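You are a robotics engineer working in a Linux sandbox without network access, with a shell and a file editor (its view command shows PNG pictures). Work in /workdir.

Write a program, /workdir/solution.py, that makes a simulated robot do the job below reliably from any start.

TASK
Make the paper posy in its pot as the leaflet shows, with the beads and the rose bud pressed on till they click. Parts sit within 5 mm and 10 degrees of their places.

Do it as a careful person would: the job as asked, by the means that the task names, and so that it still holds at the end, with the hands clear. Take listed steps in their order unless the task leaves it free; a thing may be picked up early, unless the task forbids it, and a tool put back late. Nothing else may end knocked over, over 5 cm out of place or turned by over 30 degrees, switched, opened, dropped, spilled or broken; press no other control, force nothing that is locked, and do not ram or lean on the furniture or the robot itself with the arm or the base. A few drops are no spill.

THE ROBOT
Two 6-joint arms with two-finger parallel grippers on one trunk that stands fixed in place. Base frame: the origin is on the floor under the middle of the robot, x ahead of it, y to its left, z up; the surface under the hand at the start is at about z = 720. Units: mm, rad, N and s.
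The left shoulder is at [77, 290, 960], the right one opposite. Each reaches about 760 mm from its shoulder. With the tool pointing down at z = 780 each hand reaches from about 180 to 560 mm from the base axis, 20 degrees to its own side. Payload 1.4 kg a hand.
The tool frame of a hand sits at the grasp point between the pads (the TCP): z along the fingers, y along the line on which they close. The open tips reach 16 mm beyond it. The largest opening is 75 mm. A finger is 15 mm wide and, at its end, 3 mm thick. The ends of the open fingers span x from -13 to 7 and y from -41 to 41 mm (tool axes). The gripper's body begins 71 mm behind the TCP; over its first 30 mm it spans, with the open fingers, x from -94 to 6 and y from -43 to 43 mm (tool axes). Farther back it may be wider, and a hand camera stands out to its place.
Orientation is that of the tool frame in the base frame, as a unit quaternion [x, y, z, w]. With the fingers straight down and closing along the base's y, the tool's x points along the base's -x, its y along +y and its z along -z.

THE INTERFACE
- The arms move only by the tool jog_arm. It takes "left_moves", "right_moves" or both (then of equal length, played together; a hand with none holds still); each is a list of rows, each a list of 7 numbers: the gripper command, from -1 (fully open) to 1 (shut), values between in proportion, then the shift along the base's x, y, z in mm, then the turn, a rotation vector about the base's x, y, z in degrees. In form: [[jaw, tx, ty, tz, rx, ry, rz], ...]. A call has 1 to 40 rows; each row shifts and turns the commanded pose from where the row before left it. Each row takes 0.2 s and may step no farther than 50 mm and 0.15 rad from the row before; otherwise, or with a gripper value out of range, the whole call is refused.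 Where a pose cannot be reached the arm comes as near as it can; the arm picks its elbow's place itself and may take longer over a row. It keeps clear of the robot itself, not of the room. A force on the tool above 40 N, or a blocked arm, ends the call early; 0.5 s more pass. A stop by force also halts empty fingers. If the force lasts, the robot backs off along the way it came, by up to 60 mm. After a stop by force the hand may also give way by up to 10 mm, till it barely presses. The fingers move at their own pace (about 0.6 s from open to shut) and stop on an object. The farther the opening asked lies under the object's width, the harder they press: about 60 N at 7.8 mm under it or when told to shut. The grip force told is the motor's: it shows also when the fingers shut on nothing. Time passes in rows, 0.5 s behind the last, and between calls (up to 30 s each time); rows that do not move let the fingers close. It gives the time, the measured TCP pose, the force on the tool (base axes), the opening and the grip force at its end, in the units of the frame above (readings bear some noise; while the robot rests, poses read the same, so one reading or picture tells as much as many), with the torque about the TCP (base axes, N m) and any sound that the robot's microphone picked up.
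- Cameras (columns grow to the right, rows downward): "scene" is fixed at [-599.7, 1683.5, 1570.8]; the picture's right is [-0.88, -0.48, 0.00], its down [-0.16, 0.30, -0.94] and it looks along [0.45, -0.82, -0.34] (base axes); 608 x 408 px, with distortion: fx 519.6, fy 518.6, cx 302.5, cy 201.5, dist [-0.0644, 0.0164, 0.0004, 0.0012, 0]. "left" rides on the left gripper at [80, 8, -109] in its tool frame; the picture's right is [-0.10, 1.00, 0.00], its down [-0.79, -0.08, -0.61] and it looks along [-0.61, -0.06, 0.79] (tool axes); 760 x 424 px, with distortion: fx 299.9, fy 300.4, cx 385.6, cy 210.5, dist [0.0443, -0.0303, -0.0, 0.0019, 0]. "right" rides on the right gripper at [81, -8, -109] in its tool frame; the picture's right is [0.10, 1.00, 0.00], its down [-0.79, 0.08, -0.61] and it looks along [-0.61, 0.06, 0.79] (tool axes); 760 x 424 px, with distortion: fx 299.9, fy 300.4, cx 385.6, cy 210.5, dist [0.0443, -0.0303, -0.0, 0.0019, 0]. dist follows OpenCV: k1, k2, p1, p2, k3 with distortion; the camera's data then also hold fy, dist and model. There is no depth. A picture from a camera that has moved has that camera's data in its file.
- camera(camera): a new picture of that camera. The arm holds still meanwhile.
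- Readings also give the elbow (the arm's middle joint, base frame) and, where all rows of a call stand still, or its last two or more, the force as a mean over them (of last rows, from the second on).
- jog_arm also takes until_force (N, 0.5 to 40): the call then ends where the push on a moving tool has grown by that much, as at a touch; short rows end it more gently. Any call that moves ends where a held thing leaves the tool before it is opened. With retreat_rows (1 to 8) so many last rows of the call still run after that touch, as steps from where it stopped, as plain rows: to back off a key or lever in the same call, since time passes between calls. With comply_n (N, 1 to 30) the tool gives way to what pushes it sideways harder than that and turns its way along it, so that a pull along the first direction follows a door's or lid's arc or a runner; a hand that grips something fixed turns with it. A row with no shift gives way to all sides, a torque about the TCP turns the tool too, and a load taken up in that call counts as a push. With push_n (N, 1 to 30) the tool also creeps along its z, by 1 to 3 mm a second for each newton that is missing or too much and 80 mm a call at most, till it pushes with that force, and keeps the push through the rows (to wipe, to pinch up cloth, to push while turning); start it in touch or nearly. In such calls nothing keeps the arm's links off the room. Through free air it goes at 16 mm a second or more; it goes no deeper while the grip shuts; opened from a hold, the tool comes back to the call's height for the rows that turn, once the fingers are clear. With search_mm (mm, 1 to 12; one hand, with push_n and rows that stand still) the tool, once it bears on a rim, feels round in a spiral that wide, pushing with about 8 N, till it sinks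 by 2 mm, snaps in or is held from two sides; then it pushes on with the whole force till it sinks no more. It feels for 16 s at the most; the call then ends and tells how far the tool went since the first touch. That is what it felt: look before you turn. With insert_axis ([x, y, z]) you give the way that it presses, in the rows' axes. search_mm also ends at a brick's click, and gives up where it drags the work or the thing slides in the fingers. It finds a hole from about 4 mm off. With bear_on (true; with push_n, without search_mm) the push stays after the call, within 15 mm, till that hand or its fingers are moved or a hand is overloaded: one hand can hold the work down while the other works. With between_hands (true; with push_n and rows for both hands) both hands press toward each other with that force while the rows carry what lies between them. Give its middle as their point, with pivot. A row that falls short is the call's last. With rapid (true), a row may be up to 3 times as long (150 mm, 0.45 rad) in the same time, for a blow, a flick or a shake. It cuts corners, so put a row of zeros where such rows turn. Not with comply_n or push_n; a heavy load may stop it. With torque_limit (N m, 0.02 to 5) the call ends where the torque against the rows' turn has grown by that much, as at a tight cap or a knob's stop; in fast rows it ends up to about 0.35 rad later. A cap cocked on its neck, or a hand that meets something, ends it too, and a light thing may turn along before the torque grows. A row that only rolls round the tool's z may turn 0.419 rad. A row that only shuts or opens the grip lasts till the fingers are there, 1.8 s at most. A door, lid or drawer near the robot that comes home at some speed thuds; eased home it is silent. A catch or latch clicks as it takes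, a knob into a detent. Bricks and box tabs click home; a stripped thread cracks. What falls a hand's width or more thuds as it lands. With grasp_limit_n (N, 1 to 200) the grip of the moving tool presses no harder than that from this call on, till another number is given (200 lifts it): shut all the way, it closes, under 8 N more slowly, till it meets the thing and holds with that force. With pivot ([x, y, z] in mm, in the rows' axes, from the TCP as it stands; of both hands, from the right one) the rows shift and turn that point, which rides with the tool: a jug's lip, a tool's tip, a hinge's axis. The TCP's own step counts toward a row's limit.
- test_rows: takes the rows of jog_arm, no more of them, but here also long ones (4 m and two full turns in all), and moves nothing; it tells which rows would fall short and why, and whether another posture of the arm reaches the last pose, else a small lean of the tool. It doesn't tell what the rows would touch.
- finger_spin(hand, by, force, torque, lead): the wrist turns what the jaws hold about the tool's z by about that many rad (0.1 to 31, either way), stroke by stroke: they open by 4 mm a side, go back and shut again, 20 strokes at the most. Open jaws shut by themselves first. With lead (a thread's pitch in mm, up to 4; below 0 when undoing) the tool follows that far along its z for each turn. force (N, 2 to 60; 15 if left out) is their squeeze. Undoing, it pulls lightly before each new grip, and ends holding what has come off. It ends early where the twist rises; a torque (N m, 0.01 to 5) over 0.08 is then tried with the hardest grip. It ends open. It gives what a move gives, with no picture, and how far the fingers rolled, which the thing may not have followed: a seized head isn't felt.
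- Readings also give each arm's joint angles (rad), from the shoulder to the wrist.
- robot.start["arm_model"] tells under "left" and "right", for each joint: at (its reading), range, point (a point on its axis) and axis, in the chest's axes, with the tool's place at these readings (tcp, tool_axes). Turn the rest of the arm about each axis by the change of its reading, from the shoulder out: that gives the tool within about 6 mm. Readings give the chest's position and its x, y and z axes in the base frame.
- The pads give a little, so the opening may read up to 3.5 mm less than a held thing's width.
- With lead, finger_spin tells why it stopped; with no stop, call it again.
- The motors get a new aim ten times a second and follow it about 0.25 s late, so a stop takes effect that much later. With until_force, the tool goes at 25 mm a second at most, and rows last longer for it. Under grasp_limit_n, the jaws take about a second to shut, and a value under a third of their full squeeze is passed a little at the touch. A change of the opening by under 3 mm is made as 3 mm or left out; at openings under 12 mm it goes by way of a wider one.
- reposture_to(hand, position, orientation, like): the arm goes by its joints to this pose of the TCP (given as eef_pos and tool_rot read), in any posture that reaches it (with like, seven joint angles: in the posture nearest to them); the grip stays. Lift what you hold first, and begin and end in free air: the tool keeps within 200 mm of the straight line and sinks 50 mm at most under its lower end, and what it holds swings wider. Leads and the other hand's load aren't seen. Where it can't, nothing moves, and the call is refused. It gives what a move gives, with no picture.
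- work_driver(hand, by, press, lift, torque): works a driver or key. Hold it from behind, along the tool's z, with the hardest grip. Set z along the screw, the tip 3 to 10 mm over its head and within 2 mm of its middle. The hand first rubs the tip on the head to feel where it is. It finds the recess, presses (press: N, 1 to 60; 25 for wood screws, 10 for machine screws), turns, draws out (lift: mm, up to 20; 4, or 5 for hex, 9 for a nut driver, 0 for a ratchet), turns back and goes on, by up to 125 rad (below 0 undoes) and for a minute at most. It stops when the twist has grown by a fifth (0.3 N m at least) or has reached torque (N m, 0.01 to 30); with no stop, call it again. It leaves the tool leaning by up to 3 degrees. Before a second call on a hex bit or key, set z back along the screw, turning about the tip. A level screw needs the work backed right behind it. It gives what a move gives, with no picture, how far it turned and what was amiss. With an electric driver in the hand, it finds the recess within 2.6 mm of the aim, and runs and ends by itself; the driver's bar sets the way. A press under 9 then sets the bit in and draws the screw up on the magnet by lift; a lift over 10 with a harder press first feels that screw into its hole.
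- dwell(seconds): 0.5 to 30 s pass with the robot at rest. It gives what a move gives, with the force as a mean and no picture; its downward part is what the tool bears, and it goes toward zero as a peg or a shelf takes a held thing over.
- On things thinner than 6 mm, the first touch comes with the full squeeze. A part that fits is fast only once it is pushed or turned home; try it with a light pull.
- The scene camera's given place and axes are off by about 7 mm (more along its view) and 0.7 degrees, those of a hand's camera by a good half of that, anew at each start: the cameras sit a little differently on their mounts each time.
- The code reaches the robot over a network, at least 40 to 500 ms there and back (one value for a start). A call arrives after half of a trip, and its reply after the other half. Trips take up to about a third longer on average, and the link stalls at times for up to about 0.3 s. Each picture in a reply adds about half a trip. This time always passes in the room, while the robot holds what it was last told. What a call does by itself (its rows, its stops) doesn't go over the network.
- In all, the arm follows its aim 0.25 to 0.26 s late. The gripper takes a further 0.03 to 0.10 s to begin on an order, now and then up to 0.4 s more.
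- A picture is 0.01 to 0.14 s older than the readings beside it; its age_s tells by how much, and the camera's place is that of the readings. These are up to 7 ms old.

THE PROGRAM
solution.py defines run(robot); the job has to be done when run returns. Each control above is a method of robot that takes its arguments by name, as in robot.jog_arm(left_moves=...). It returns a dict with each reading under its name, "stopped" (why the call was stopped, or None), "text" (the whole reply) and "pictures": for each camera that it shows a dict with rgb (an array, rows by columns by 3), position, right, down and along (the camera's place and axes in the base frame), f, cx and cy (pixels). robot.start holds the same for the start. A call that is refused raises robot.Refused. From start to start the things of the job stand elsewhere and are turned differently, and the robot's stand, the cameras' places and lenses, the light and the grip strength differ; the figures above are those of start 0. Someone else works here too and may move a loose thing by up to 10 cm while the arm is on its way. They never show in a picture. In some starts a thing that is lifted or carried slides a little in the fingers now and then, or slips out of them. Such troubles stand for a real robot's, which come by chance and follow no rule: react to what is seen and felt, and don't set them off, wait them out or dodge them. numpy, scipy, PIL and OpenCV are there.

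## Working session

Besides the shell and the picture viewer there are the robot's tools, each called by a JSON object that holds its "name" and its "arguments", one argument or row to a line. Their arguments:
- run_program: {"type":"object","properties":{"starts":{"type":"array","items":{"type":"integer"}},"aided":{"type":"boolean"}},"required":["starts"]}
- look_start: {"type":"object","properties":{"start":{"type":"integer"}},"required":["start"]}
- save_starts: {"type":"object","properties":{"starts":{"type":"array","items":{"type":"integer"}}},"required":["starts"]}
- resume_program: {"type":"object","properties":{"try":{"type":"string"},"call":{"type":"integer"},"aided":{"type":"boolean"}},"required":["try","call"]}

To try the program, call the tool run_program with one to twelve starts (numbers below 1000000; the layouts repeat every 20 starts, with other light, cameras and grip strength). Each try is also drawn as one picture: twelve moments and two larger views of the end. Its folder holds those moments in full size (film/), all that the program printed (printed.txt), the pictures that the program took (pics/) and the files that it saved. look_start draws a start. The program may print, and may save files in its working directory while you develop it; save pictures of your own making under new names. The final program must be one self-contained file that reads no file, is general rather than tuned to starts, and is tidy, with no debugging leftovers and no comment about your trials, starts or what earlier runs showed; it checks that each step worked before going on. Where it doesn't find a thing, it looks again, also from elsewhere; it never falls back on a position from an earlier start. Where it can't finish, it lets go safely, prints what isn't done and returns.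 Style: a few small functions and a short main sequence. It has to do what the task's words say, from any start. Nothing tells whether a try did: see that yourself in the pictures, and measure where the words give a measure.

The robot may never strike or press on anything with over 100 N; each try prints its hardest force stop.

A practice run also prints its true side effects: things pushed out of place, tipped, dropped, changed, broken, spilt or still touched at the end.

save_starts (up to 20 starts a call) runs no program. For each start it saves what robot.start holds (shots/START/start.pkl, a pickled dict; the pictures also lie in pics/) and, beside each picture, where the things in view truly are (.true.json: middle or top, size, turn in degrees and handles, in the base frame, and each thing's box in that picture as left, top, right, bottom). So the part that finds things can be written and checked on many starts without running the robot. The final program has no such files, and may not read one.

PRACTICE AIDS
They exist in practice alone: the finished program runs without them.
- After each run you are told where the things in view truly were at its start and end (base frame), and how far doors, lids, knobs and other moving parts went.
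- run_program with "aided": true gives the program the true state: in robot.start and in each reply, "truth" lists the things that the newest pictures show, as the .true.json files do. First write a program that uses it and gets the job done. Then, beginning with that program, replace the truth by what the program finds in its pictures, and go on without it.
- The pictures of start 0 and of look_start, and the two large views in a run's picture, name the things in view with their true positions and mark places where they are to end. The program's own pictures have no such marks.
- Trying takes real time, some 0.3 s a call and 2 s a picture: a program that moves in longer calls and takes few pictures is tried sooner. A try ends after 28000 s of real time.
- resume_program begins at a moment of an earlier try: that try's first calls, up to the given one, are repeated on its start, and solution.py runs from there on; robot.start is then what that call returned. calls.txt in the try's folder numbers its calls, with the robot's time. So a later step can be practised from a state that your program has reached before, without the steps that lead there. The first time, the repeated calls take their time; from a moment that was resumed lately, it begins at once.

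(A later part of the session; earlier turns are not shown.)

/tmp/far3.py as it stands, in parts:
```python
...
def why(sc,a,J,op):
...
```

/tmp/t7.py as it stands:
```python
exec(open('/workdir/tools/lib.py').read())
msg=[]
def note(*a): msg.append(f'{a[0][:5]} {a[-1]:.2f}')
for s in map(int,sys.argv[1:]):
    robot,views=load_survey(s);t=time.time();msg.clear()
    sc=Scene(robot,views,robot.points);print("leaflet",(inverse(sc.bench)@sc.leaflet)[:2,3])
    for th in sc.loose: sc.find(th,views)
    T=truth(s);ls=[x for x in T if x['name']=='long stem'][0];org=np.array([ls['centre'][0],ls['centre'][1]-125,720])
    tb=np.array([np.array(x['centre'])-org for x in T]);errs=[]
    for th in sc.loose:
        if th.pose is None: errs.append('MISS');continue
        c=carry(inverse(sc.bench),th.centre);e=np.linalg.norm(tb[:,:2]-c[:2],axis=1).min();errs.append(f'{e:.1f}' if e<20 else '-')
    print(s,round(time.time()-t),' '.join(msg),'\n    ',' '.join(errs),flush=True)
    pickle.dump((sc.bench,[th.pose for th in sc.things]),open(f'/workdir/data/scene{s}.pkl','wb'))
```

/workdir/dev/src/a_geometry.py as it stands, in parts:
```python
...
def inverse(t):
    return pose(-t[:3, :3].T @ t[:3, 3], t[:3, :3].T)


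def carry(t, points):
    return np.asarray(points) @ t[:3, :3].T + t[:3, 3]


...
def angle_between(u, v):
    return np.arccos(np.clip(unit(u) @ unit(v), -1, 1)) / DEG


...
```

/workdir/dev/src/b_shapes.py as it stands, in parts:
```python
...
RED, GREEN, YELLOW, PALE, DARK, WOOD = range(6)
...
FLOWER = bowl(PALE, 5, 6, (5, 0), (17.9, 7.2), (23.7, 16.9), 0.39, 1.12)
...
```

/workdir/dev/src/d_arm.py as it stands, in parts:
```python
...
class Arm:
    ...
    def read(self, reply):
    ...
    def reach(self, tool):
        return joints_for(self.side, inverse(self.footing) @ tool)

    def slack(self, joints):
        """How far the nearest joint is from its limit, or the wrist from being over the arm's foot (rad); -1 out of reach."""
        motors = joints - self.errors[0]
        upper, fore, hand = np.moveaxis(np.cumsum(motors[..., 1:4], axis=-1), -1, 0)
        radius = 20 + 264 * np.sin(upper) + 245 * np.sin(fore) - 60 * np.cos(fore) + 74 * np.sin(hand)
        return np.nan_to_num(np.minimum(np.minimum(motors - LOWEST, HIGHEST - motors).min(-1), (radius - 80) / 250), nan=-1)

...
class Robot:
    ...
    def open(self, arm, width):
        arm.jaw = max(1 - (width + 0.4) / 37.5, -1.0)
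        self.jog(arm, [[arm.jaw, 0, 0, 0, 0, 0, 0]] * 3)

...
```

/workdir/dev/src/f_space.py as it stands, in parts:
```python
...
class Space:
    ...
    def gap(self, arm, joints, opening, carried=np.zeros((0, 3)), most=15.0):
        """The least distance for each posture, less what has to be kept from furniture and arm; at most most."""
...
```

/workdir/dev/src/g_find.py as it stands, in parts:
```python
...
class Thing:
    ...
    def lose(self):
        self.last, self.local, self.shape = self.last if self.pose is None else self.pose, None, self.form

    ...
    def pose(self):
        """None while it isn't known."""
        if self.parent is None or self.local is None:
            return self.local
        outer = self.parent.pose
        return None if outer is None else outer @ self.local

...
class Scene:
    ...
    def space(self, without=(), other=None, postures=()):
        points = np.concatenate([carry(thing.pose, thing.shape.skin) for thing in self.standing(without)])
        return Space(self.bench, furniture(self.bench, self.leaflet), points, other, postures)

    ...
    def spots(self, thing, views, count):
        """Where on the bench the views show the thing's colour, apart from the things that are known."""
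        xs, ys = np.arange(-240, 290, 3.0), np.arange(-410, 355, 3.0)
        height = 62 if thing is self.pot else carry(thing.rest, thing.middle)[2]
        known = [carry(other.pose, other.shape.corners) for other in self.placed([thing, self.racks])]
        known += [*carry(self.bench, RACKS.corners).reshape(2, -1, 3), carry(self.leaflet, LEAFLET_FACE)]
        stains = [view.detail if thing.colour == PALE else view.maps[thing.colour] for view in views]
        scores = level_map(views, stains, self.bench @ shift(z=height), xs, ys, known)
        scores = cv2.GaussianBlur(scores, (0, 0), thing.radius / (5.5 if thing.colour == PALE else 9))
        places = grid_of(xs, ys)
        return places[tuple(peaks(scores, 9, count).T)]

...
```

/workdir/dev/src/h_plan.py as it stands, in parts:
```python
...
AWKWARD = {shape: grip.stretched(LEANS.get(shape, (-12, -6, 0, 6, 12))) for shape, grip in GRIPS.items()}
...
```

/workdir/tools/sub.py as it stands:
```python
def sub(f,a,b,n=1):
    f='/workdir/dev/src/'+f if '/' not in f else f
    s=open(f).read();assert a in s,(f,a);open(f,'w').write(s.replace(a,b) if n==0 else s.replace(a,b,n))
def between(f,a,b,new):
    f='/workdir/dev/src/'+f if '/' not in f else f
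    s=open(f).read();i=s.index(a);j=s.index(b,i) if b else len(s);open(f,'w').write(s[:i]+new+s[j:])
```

View /workdir/view/a.png

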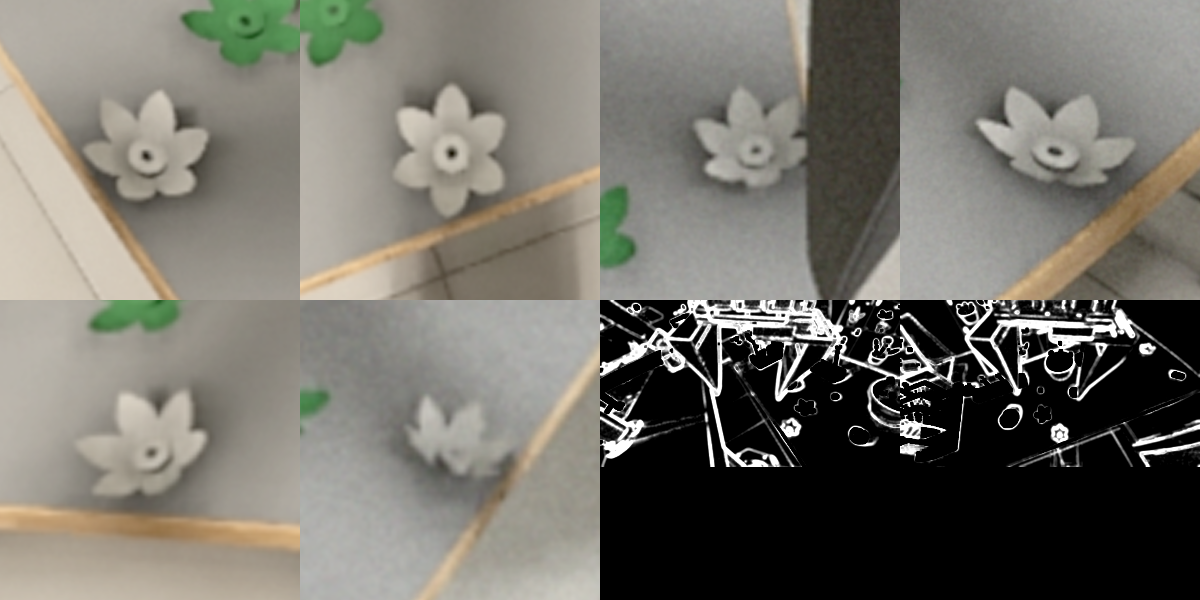

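```bash
cd /workdir && export OMP_NUM_THREADS=1 OPENBLAS_NUM_THREADS=1 && python3 - <<'E'
exec(open('/workdir/tools/sub.py').read())
sub('g_find.py','thing.radius / (5.5 if thing.colour == PALE else 9))','thing.radius / (5.5 if thing.colour == PALE else 9), borderType=cv2.BORDER_CONSTANT)')
E
python3 /tmp/t7.py 16 11 12 18 2>&1 | cut -c1-220; cat > /tmp/a7.py <<'E'
exec(open('/tmp/far3.py').read().split("if __name__")[0])
def best(sc,th,label,grip,op):
    for a in sc.robot.arms:
        J=a.reach(th.pose@grip.tools);ok=a.slack(J)>0.04
        if not ok.any(): continue
        sp=sc.space([] if op else [th]);g=np.concatenate([sp.gap(a,j,op) for j in np.array_split(J[ok],ok.sum()//400+1)])
        for k in np.argsort(-g)[:2]:
            T=(th.pose@grip.tools[ok][k]);print(label,a.name,'pitch',angle_between(T[:3,2],-Z).round(),'ylift',T[2,1].round(2),'gap',g[k].round(1),'slack',a.slack(J[ok][k]).round(2),why(sc,a,J[ok][k],op))
sc,V=scene_at('019_start0',67);th=[f for f in sc.flowers if f.pose[1,3]<-490 and f.pose[0,3]>400][0]
best(sc,th,'wall',AWKWARD[FLOWER],54)
for s,b in ((2,(184,267)),(9,(161,303)),(5,(205,271))):
    robot,views,sc=load_scene(s)
    for t in sc.leaves+sc.stems: t.lose()
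    th=min(sc.loose,key=lambda t:np.linalg.norm(carry(inverse(sc.bench),t.centre)[:2]-b));g=AWKWARD[th.form]
    best(sc,th,f'{s} {th.name}',g,g.width+6)
E
python3 /tmp/a7.py
```

```text
leaflet [98.91 41.  ]
16 8 bench 0.34 pot 0.50 large 0.66 middl 0.55 small 0.66 bud 0.88 calyx 0.58 star  0.48 star  0.60 star  0.49 bead 0.77 bead 0.77 bead 0.81 
     1.2 0.7 0.6 1.2 - 3.1 1.1 1.0 1.0 0.7 - -
Traceback (most recent call last):
  File "/tmp/t7.py", line 5, in <module>
    robot,views=load_survey(s);t=time.time();msg.clear()
                ~~~~~~~~~~~^^^
  File "<string>", line 28, in load_survey
  File "/workdir/dev/src/e_calibrate.py", line 135, in calibrate
    note("calibrated", len(points), len(miss), np.median(miss), x[48:].reshape(-1, 6).std(0) / DEG)
    ~~~~^^^^^^^^^^^^^^^^^^^^^^^^^^^^^^^^^^^^^^^^^^^^^^^^^^^^^^^^^^^^^^^^^^^^^^^^^^^^^^^^^^^^^^^^^^^
  File "/tmp/t7.py", line 3, in note
    def note(*a): msg.append(f'{a[0][:5]} {a[-1]:.2f}')
                                          ^^^^^^^^^^^
TypeError: unsupported format string passed to numpy.ndarray.__format__
wall right pitch 35.0 ylift -0.09 gap -3.7 slack 0.48 ['table 2 r1@[-5, 29, 14]', 'wall 2 r22@[86, -16, -120]', 'racks -3 r10@[-80, -41, -49]', 'bud -4 r10@[-80, 41, -49]', 'star flower 4 r2@[-1, -29, 8]', 'bead -0 r5@[-30, 33, -18]']
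wall right pitch 34.0 ylift 0.02 gap -4.6 slack 0.48 ['table 5 r1@[-5, 29, 14]', 'wall -2 r22@[86, -16, -120]', 'racks -5 r14@[-81, -41, -73]', 'bud -2 r10@[-80, 41, -49]', 'star flower 4 r2@[-1, -29, 8]', 'bead 3 r5@[-30, 33, -18]']
2 middle cup left pitch 51.0 ylift -0.21 gap -0.0 slack 0.27 ['crack 2 r22@[86, 16, -120]', 'cards -0 r35@[-44, 0, -175]', 'trunk 5 r40@[211, -11, -609]', 'racks 0 r22@[86, 0, -120]', 'middle cup 3 r2@[0, -26, 11]']
2 middle cup left pitch 50.0 ylift -0.11 gap -1.3 slack 0.26 ['crack 4 r22@[86, 16, -120]', 'trunk 5 r40@[212, 12, -608]', 'racks -1 r22@[86, 0, -120]', 'middle cup 3 r2@[-1, -26, 8]']
9 bead left pitch 42.0 ylift -0.11 gap 0.6 slack 0.06 ['table 1 r1@[4, 12, 14]', 'trunk 1 r40@[253, 136, -557]', 'racks 1 r22@[86, 0, -120]', 'bead 3 r1@[4, 12, 14]']
9 bead left pitch 46.0 ylift 0.1 gap -1.4 slack 0.26 ['table 1 r1@[4, -12, 14]', 'leaflet -0 r14@[-81, -41, -73]', 'crack -1 r22@[86, 16, -120]', 'cards 6 r22@[86, 16, -120]', 'trunk 5 r40@[239, 124, -568]', 'racks -1 r22@[86, 0, -120]', 'bead 3 r1@[4, -12, 14]']
```

```bash
cd /workdir; wc -l dev/src/*.py dev/debug.py; ls dev tools runs | head -150
```

```text
    77 dev/src/a_geometry.py
   134 dev/src/b_shapes.py
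   221 dev/src/c_vision.py
   226 dev/src/d_arm.py
   141 dev/src/e_calibrate.py
   177 dev/src/f_space.py
   306 dev/src/g_find.py
   259 dev/src/h_plan.py
   391 dev/src/i_work.py
   182 dev/src/j_job.py
   102 dev/debug.py
  2216 total
dev:
base0.py
debug.py
e1.py
e2.py
e3.py
e4.py
e5.py
e6.py
e7.py
e8.py
kin0.py
resume.txt
rose_only
src
src_v1

runs:
002_start1
003_start0
004_start0
005_start0
006_start0
006_start1
006_start2
007_start0
008_start3
009_start0
010_start0
011_start0
011_start2
011_start5
011_start9
012_start1
012_start10
012_start13
012_start3
012_start4
012_start6
012_start7
012_start8
013_start2
014_start0
014_start2
015_start0
015_start1
016_start0
017_start0
017_start1
018_start0
018_start1
018_start3
018_start6
018_start7
018_start8
019_start0
019_start11
019_start12
020_start14
020_start15
020_start16
020_start17
020_start18
020_start19
021_start11
021_start12
021_start16
021_start18

tools:
__pycache__
anch.py
b_shapes_old.py
ba.py
build.sh
c_vision_old.py
dry.py
findcheck.py
fitm.py
fits.py
fric.py
geo.py
kba.py
kincheck.py
lib.py
plancheck.py
sf.py
sheet.py
show.py
sub.py
sum.sh
survey.py
tr.py
```

```bash
cd /workdir; cat dev/src/a_geometry.py dev/src/b_shapes.py dev/src/c_vision.py
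```

```text
"""Makes the paper posy of the leaflet: three leaves, three stems with a flower and a bead each, and the rose."""
import contextlib
import copy
import functools
import itertools

import cv2
import numpy as np
from scipy.linalg import block_diag
from scipy.sparse import bsr_matrix, coo_matrix
from scipy.sparse.csgraph import connected_components
from scipy.spatial import cKDTree
from scipy.spatial.transform import Rotation

DEG = np.pi / 180
X, Y, Z = np.eye(3)
IN_DEGREES = np.array([1, 1, 1, DEG, DEG, DEG])


# ---------------------------------------------------------------- poses (4 x 4 matrices, mm)

def unit(v):
    return v / np.maximum(np.linalg.norm(v, axis=-1, keepdims=True), 1e-12)


def pose(place=(0, 0, 0), axes=None):
    t = np.eye(4)
    t[:3, 3] = place
    if axes is not None:
        t[:3, :3] = axes
    return t


def shift(x=0.0, y=0.0, z=0.0):
    return pose((x, y, z))


def turn(vector):
    """A turn about the origin by a rotation vector (rad)."""
    return pose(axes=cv2.Rodrigues(np.asarray(vector, float))[0])


def about(axis, degrees):
    return turn(axis * degrees * DEG)


def inverse(t):
    return pose(-t[:3, :3].T @ t[:3, 3], t[:3, :3].T)


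def carry(t, points):
    return np.asarray(points) @ t[:3, :3].T + t[:3, 3]


def displace(twist):
    return pose(twist[:3], turn(twist[3:])[:3, :3])


def nudge(t, twist):
    """The pose shifted by twist[:3] and turned about its own origin by twist[3:], both in the outer axes."""
    return pose(t[:3, 3] + twist[:3], turn(twist[3:])[:3, :3] @ t[:3, :3])


def twist_between(a, b):
    return np.r_[b[:3, 3] - a[:3, 3], Rotation.from_matrix(b[:3, :3] @ a[:3, :3].T).as_rotvec()]


def angle_between(u, v):
    return np.arccos(np.clip(unit(u) @ unit(v), -1, 1)) / DEG


def grid_of(*axes):
    return np.stack(np.meshgrid(*axes, indexing="ij"), -1)


def ramp(value, low, high):
    return np.clip((value - low) / (high - low), 0, 1)


# ---------------------------------------------------------------- shapes

RED, GREEN, YELLOW, PALE, DARK, WOOD = range(6)


class Shape:
    """A mesh of coloured pieces; each piece is a grid of points whose rows are closed loops."""

    def __init__(self, *pieces):
        self.corners = np.concatenate([grid.reshape(-1, 3) for grid, _ in pieces])
        faces, colours, first = [], [], 0
        for grid, colour in pieces:
            here = first + np.arange(grid.size // 3).reshape(grid.shape[:2])
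            onward = np.roll(here, -1, 1)
            for triple in ((here[:-1], onward[:-1], onward[1:]), (here[:-1], onward[1:], here[1:])):
                faces.append(np.stack(triple, -1).reshape(-1, 3))
                colours.append(np.repeat(np.broadcast_to(colour, len(grid) - 1), grid.shape[1]))
            first += here.size
        self.faces, self.colours = np.concatenate(faces), np.concatenate(colours)
        meeting = {}
        for number, face in enumerate(self.faces.tolist()):
            for edge in itertools.combinations(sorted(face), 2):
                meeting.setdefault(edge, []).append(number)
        self.edges = np.array(list(meeting))
        self.sides = np.array([(numbers[0], numbers[-1]) for numbers in meeting.values()])
        a, b, c = np.moveaxis(self.corners[self.faces], 1, 0)
        normals = unit(np.cross(b - a, c - a))
        one, other = self.sides.T
        self.sharp = ((one == other) | (self.colours[one] != self.colours[other])
                      | ((normals[one] * normals[other]).sum(1) < 0.65))

    def triangles(self, t):
        return carry(t, self.corners)[self.faces]

    def squashed(self, direction, factor):
        shape = copy.copy(self)
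        shape.corners = self.corners + (factor - 1) * np.outer(self.corners @ direction, direction)
        return shape

    def skin(self):
        """Points some 2.5 mm apart, all over the surface."""
        points = []
        for a, b, c in self.corners[self.faces]:
            u, v = (np.linspace(0, 1, int(np.linalg.norm(edge) / 2) + 2)[:, None] for edge in (b - a, c - b))
            points.append((a + u[:, None] * (b - a + v * (c - b))).reshape(-1, 3))
        points = np.concatenate(points)
        return points[np.unique(np.round(points / 2.5), axis=0, return_index=True)[1]]


def lathe(profile, steps=20):
    """The grid of a profile of (radius, height) pairs, turned about z."""
    radius, height = np.array(profile, float).T
    angle = np.arange(steps) * 2 * np.pi / steps
    radius = np.maximum(radius, 0.01) * 2 / (1 + np.cos(np.pi / steps))
    return np.dstack([np.outer(radius, np.cos(angle)), np.outer(radius, np.sin(angle)), np.outer(height, np.ones(steps))])


def boxes(sections):
    """The grid through rectangles given as (x from, x to, y from, y to, z)."""
    return np.array([[(a, c, z), (b, c, z), (b, d, z), (a, d, z)] for a, b, c, d, z in sections], float)


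def petals(count, foot, bend, tip, notch, bluntness):
    """A bowl along the curve foot, bend, tip (radius, height), with its edge cut into petals down to notch."""
    across = np.tile([0, 0.25, 0.5, 0.75, 1, 0.75, 0.5, 0.25], count)
    s = np.linspace(0, 1, 5)[:, None, None] * (1 - (1 - notch) * across ** bluntness)[:, None]
    radius, height = np.moveaxis((1 - s) ** 2 * foot + 2 * s * (1 - s) * bend + s ** 2 * tip, -1, 0)
    angle = np.arange(len(across)) * 2 * np.pi / len(across)
    return np.dstack([radius * np.cos(angle), radius * np.sin(angle), height])
def bowl(colour, hub_height, *petal_form):
    hub = lathe([(7, 0), (7, hub_height), (2.2, hub_height), (2.2, 0)], 16)
    return Shape((petals(*petal_form), colour), (hub, [colour, colour, DARK]))


def stem(collar, length):
    profile = [(0, 0), (3, 0), (3, collar - 8), (7, collar), (1.8, collar), (1.8, length - 2), (0.8, length), (0, length)]
    return Shape((lathe(profile, 14), [GREEN] * 4 + [PALE] * 3))


def leaf():
    outline = [(0, 0), (2.2, 0), (4, 3), (4, 34), (8.8, 40), (13.8, 50), (16.2, 60), (16.1, 70), (14.1, 80), (10.7, 90), (6.3, 100),
               (0.2, 112.3)]
    return Shape((boxes([(-1, 1, -half, half, z) for half, z in outline]), GREEN))


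def bead():
    latitude = np.linspace(-0.9, np.pi / 2, 9)
    return Shape((lathe([(0, 0), *zip(7.6 * np.cos(latitude), 5.95 + 7.6 * np.sin(latitude))], 16), YELLOW))


# The mouths of the pot's sockets, z pointing out of them.
MIDDLE_SOCKET = shift(z=85)
ROUND_SOCKETS = [about(Z, 120 * k) @ shift(28.7, 0, 83.1) @ about(Y, 23.2) for k in range(3)]
FLAT_SOCKETS = [about(Z, 120 * k + 60) @ shift(43.2, 0, 78.5) @ about(Y, 44) for k in range(3)]


def pot():
    body = lathe([(36.4, 0), (47.1, 50.9), (50, 50.9), (50, 60), (44.7, 60), (0, 60)], 36)
    tube = lathe([(5.8, -28), (5.8, 0), (4.05, 0), (4.05, -12)], 14)
    sleeve = boxes([(-a, a, -b, b, z) for a, b, z in ((3.3, 6.45, -30), (3.3, 6.45, 0), (1.43, 4.47, 0), (1.43, 4.47, -12))])
    return Shape((body, [PALE] * 4 + [GREEN]), *[(carry(t, tube), GREEN) for t in (MIDDLE_SOCKET, *ROUND_SOCKETS)],
                 *[(carry(t, sleeve), GREEN) for t in FLAT_SOCKETS])


def racks():
    return Shape(*[(boxes([(-a, a, y - 95, y + 95, 0), (-a, a, y - 95, y + 95, 27.2), (0, 0, y, y, 27.2)]), WOOD)
                   for a, y in ((18.1, -200), (20.1, 200))])


FINGER = np.array([(-5.9, 5.8, 0.2, 3, 14.9), (-28, 5.8, 0.8, 7.6, -10.6), (-43.6, 6, 2, 14.2, -27.5),
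                   (-61.5, 6.2, 3.7, 20.7, -43.6), (-90, 7, 3.7, 24, -48), (-90, 7, 3.7, 24, -62)])


@functools.lru_cache(None)
def gripper(opening):
    finger = boxes([FINGER[0] * [1, 1, 0, 0, 1], *FINGER]) + Y * opening / 2
    body = boxes([(-44, -44, 0, 0, -60), (-94, 8, -52, 52, -60), (-94, 8, -52, 52, -86), (-76, -12, -32, 32, -86),
                  (-76, -12, -32, 32, -190)])
    return Shape((finger, DARK), (finger * [1, -1, 1], DARK), (body, DARK))


POT, RACKS, LEAF, BEAD = pot(), racks(), leaf(), bead()
SHORT_STEM, LONG_STEM = stem(75, 89), stem(102, 130)
FLOWER = bowl(PALE, 5, 6, (5, 0), (17.9, 7.2), (23.7, 16.9), 0.39, 1.12)
CALYX = bowl(GREEN, 3.5, 5, (5, 0), (20.4, 0), (26.4, 9.3), 0.28, 1.14)
LARGE_CUP = bowl(RED, 4, 5, (2, 0), (26.4, -0.5), (28.5, 25.8), 0.88, 1.9)
MIDDLE_CUP = bowl(RED, 4, 5, (4.2, 0), (21.7, 2), (20.85, 25.6), 0.89, 2.3)
SMALL_CUP = bowl(RED, 4, 4, (4, 0), (14.3, -0.4), (14.3, 24.3), 0.91, 1.9)
BUD = Shape((lathe([(0, 0), (7.1, 0), (8.3, 1.2), (8.3, 24), (5.1, 27.2), (0, 27.2)], 16), RED))




# ---------------------------------------------------------------- pictures

class View:
    """A picture with its lens, the pose of its camera and a soft map for each colour."""

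    def __init__(self, picture, camera, jaws=np.zeros((0, 3, 3))):
        self.lens = np.array([[picture["f"], 0, picture["cx"]],
                              [0, picture.get("fy", picture["f"]), picture["cy"]], [0, 0, 1]])
        self.distortion = np.array(picture.get("dist", np.zeros(5)), float)
        self.camera, self.give = camera, 0.4
        self.jaws, self.other_hand = jaws, jaws[:0]
        self.raw = picture["rgb"]
        rgb = self.raw.astype(np.float32)
        coarse = rgb[::6, ::6].reshape(-1, 3) + 1
        self.rgb = cv2.split(rgb / np.median(coarse / coarse.mean(1, keepdims=True), axis=0))
        r, g, b = (cv2.GaussianBlur(plane, (0, 0), 0.6) for plane in self.rgb)
        total = r + g + b + 30
        self.maps = np.uint8(255 * np.array([
            ramp((r - np.maximum(g, b)) / total, 0.14, 0.26),
            ramp((g - np.maximum(r, b)) / total, 0.015, 0.055),
            ramp((g - b) / total, 0.17, 0.25) * ramp((r - g) / total, -0.04, 0.0),
            ramp(np.minimum(np.minimum(r, g), b), 40, 200),
            1 - ramp(np.maximum(np.maximum(r, g), b), 50, 140),
            ramp((g - b) / total, 0.04, 0.07) * ramp((r - g) / total, 0.02, 0.045)]))
        self.size = np.array(rgb.shape[1::-1])

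    def free(self):
        """Ones where the view's own gripper doesn't stand in the picture."""
        mask = np.ones(self.size[::-1], np.uint8)
        for triangle in self.project(self.jaws):
            cv2.fillConvexPoly(mask, np.round(triangle).astype(np.int32), 0)
        return cv2.erode(mask, np.ones((15, 15)))

    def detail(self):
        """How much fine, colourless detail there is round each pixel: white paper shows by it even in the shade."""
        shade = np.log(np.min(self.rgb, 0) + 15)
        fine = abs(cv2.GaussianBlur(shade, (0, 0), 0.8) - cv2.GaussianBlur(shade, (0, 0), 2))
        coloured = cv2.dilate(self.maps[[RED, GREEN, YELLOW, WOOD]].max(0), np.ones((5, 5)))
        return np.uint8(ramp(cv2.GaussianBlur(fine, (0, 0), 2), 0.008, 0.05) * (255 - coloured))

    @property
    def eye(self):
        return self.camera[:3, 3]

    def depth(self, points):
        return (points - self.eye) @ self.camera[:3, 2]

    def project(self, points):
        p = (np.asarray(points) - self.eye) @ self.camera[:3, :3]
        x, y = np.moveaxis(np.clip(p[..., :2] / np.maximum(p[..., 2:], 1), -1.7, 1.7), -1, 0)
        k1, k2, p1, p2, k3 = self.distortion
        s = x * x + y * y
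        c = np.minimum(s, 2.5)
        bulge = 1 + c * (k1 + c * (k2 + c * k3))
        bent = np.stack([x * bulge + 2 * p1 * x * y + p2 * (s + 2 * x * x),
                         y * bulge + 2 * p2 * x * y + p1 * (s + 2 * y * y)], -1)
        return bent * self.lens[[0, 1], [0, 1]] + self.lens[:2, 2]

    def slopes(self, pixels):
        """Where the pixels' rays cross the plane one unit before the camera."""
        pixels = np.asarray(pixels, float).reshape(-1, 1, 2)
        return cv2.undistortPointsIter(pixels, self.lens, self.distortion, None, None, (3, 12, 1e-6))[:, 0]

    def rays(self, pixels):
        slopes = self.slopes(pixels)
        return unit(np.c_[slopes, np.ones(len(slopes))] @ self.camera[:3, :3].T)

    def holds(self, pixels, border=2):
        return ((pixels > border) & (pixels < self.size - 1 - border)).all(-1)


def sample(planes, pixels):
    grid = pixels.astype(np.float32)
    return np.dstack([cv2.remap(plane, grid, None, cv2.INTER_LINEAR, borderMode=cv2.BORDER_REPLICATE) for plane in planes])


def cast(triangles, eye, rays):
    """Distance to the first triangle on each ray, and that triangle's number (-1 for none)."""
    a, b, c = np.moveaxis(triangles - eye, 1, 0)
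    sides = np.stack([np.cross(b, c), np.cross(c, a), np.cross(a, b)])
    volume = (sides[0] * a).sum(1)
    sides = (sides / np.where(abs(volume) < 1e-6, 1e-6, volume)[:, None]).astype(np.float32)
    u, v, w = sides @ rays.T.astype(np.float32)
    nearness = (u + v + w) * ((u >= 0) & (v >= 0) & (w >= 0) & (abs(volume) >= 1e-6)[:, None])
    first = nearness.argmax(0)
    nearest = nearness[first, np.arange(len(rays))]
    return 1 / np.maximum(nearest, 1e-9), np.where(nearest > 0, first, -1)


def hidden(view, points, screens):
    """Tells the points that lie behind the view's own fingers or behind the given triangles."""
    blinds = np.concatenate([view.jaws, view.other_hand, *screens])
    pixels, outlines = view.project(points), view.project(np.ascontiguousarray(blinds.transpose(1, 0, 2)))
    near = ((outlines.max(0) > pixels.min(0) - 15) & (outlines.min(0) < pixels.max(0) + 15)).all(1)
    if not near.any():
        return np.zeros(len(points), bool)
    return cast(blinds[near], view.eye, unit(points - view.eye))[0] < np.linalg.norm(points - view.eye, axis=1)


class Outline:
    """Points on those edges of a placed shape that a view shows, with the colours on either side."""

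    def __init__(self, shape, corners, view, screens=(), spacing=2.5):
        triangles = corners[shape.faces]
        normals = np.cross(triangles[:, 1] - triangles[:, 0], triangles[:, 2] - triangles[:, 0])
        facing = (normals * (triangles[:, 0] - view.eye)).sum(1) > 0
        edges = shape.edges[shape.sharp | (facing[shape.sides[:, 0]] != facing[shape.sides[:, 1]])]
        ends = view.project(corners)[edges]
        lengths = np.linalg.norm(ends[:, 1] - ends[:, 0], axis=1) * view.holds(ends, -150).all(1)
        run = np.cumsum(lengths)
        marks = np.arange(spacing / 2, run[-1], spacing)
        which = np.searchsorted(run, marks)
        self.edges, self.share = edges[which], 1 - ((run[which] - marks) / lengths[which])[:, None]
        self.normal = unit(ends[which, 1] - ends[which, 0])[:, ::-1] * [1, -1]
        self.colours = np.zeros((len(marks), 2), int)
        self.view = view
        self.keep(view.holds(self.pixels(corners), 3) & (view.depth(self.points(corners)) > 30))
        if len(self.edges):
            self.keep(self.visible(shape, corners, screens))

    def visible(self, shape, corners, screens):
        points, pixels, count = self.points(corners), self.pixels(corners), len(self.edges)
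        eye = self.view.eye
        reach = np.linalg.norm(points - eye, axis=1)
        beside = self.view.rays(np.r_[pixels - 1.2 * self.normal, pixels + 1.2 * self.normal])
        distance, face = cast(corners[shape.faces], eye, np.r_[beside, unit(points - eye)])
        self.colours = np.where(face >= 0, shape.colours[face], -1)[:2 * count].reshape(2, -1).T
        covered = hidden(self.view, eye + beside * np.tile(reach, 2)[:, None], screens).reshape(2, -1).any(0)
        return (distance[2 * count:] > reach - 0.8) & ~covered & (self.colours.max(1) >= 0)

    def keep(self, mask):
        self.edges, self.share = self.edges[mask], self.share[mask]
        self.normal, self.colours = self.normal[mask], self.colours[mask]

    def points(self, corners):
        return corners[self.edges[:, 0]] * (1 - self.share) + corners[self.edges[:, 1]] * self.share

    def pixels(self, corners):
        return self.view.project(self.points(corners))

    def profile(self, corners, steps):
        """Across each point: how sharply the picture changes, and how well the change suits the colours."""
        across = self.pixels(corners)[:, None] + steps[:, None] * self.normal[:, None]
        along = (self.normal[:, ::-1] * [1, -1])[:, None]
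        rgb = sum(sample(self.view.rgb, across + k * along) for k in (-1, 0, 1)) / 3
        change = np.linalg.norm(np.roll(rgb, -1, 1) - np.roll(rgb, 1, 1), axis=2)
        change = cv2.GaussianBlur(change, (5, 1), 0.9)
        maps = sample(self.view.maps, across) / 255
        drop = np.roll(maps, 3, 1) - np.roll(maps, -3, 1)
        drop = np.dstack([drop, np.zeros(drop.shape[:2])])
        rows = np.arange(len(drop))
        suits = drop[rows, :, self.colours[:, 0]] - drop[rows, :, self.colours[:, 1]]
        pale = (self.colours.max(1, keepdims=True) == PALE) & (self.colours.min(1, keepdims=True) < 0)
        nested = (self.colours.max(1, keepdims=True) == RED) * np.minimum(np.roll(maps, 3, 1), np.roll(maps, -3, 1))[..., RED]
        suits = np.clip(0.15 + 1.5 * suits, 0.6 * pale + 0.45 * nested, 1)
        suits = np.where((self.colours[:, 0] == self.colours[:, 1])[:, None], 0.45, suits)
        contrast = change / (rgb.mean(2) + 25)
        return change, suits * ramp(contrast, 0.02, np.where(pale, 0.15, 0.22))

    def search(self, corners, span):
        """Sets, for each point, where the picture's edge lies within span pixels and how sure that is."""
        if not len(self.edges):
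            self.goal = self.weight = np.zeros(0)
            return
        steps = np.arange(-span - 1.5, span + 1.6, 0.5)
        change, merit = self.profile(corners, steps)
        peak = (change >= np.roll(change, 1, 1)) & (change > np.roll(change, -1, 1)) & (abs(steps) <= span)
        best = (merit * peak * np.exp(-0.7 * (steps / span) ** 2)).argmax(1)
        rows = np.arange(len(best))
        before, top, after = (change[rows, (best + k) % len(steps)] for k in (-1, 0, 1))
        offset = steps[best] + 0.25 * np.clip((after - before) / np.maximum(2 * top - before - after, 1e-6), -1, 1)
        self.goal = (self.pixels(corners) * self.normal).sum(1) + offset
        self.weight = (merit * peak)[rows, best]

    def misfit(self, corners):
        return (self.pixels(corners) * self.normal).sum(1) - self.goal


class Fit:
    """Moves shapes onto their edges in pictures. A sighting is (shape, view, place, screens): place(x) is the shape's
    pose and screens are triangles that may hide it. x starts at 0 and is about sigma at most."""

    def __init__(self, sightings, sigma, spans=(5, 3, 2, 1.5), start=None):
        self.sightings, self.sigma = sightings, np.asarray(sigma, float)
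        self.x = np.zeros(len(sigma)) if start is None else np.array(start, float)
        for span in spans:
            self.outlines = [Outline(shape, corners, view, screens)
                             for (shape, view, _, screens), corners in zip(sightings, self.corners(self.x))]
            for outline, corners in zip(self.outlines, self.corners(self.x)):
                outline.search(corners, span)
            self.settle(span)

    def corners(self, x):
        return [carry(place(x), shape.corners) for shape, _, place, _ in self.sightings]

    def misfit(self, x):
        return np.concatenate([outline.misfit(corners) for outline, corners in zip(self.outlines, self.corners(x))])

    def settle(self, span):
        merit = np.concatenate([outline.weight for outline in self.outlines])
        error = self.misfit(self.x)
        slope = np.array([(self.misfit(self.x + d) - error) / d.sum() for d in np.diag(self.sigma * 1e-3)]).T
        step = np.zeros(len(self.x))
        for scale in np.geomspace(span, max(span / 4, 0.45), 6):
            weight = merit / (1 + ((error + slope @ step) / scale) ** 2) ** 2 / max(scale, 0.7) ** 2
            self.spread = np.linalg.inv(slope.T * weight @ slope + np.diag(self.sigma ** -2))
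            step = -self.spread @ (slope.T * weight @ error + self.x / self.sigma ** 2)
        self.x = self.x + step
        agree = merit * (abs(error + slope @ step) < 0.9)
        self.counts = np.array([len(outline.weight) for outline in self.outlines])
        self.votes = np.array([share.sum() for share in np.split(agree, np.cumsum(self.counts)[:-1])])

    def support(self, which=slice(None)):
        """The share of the expected edges that the pictures bear out."""
        return self.votes[which].sum() / (self.counts[which].sum() + 10)
```

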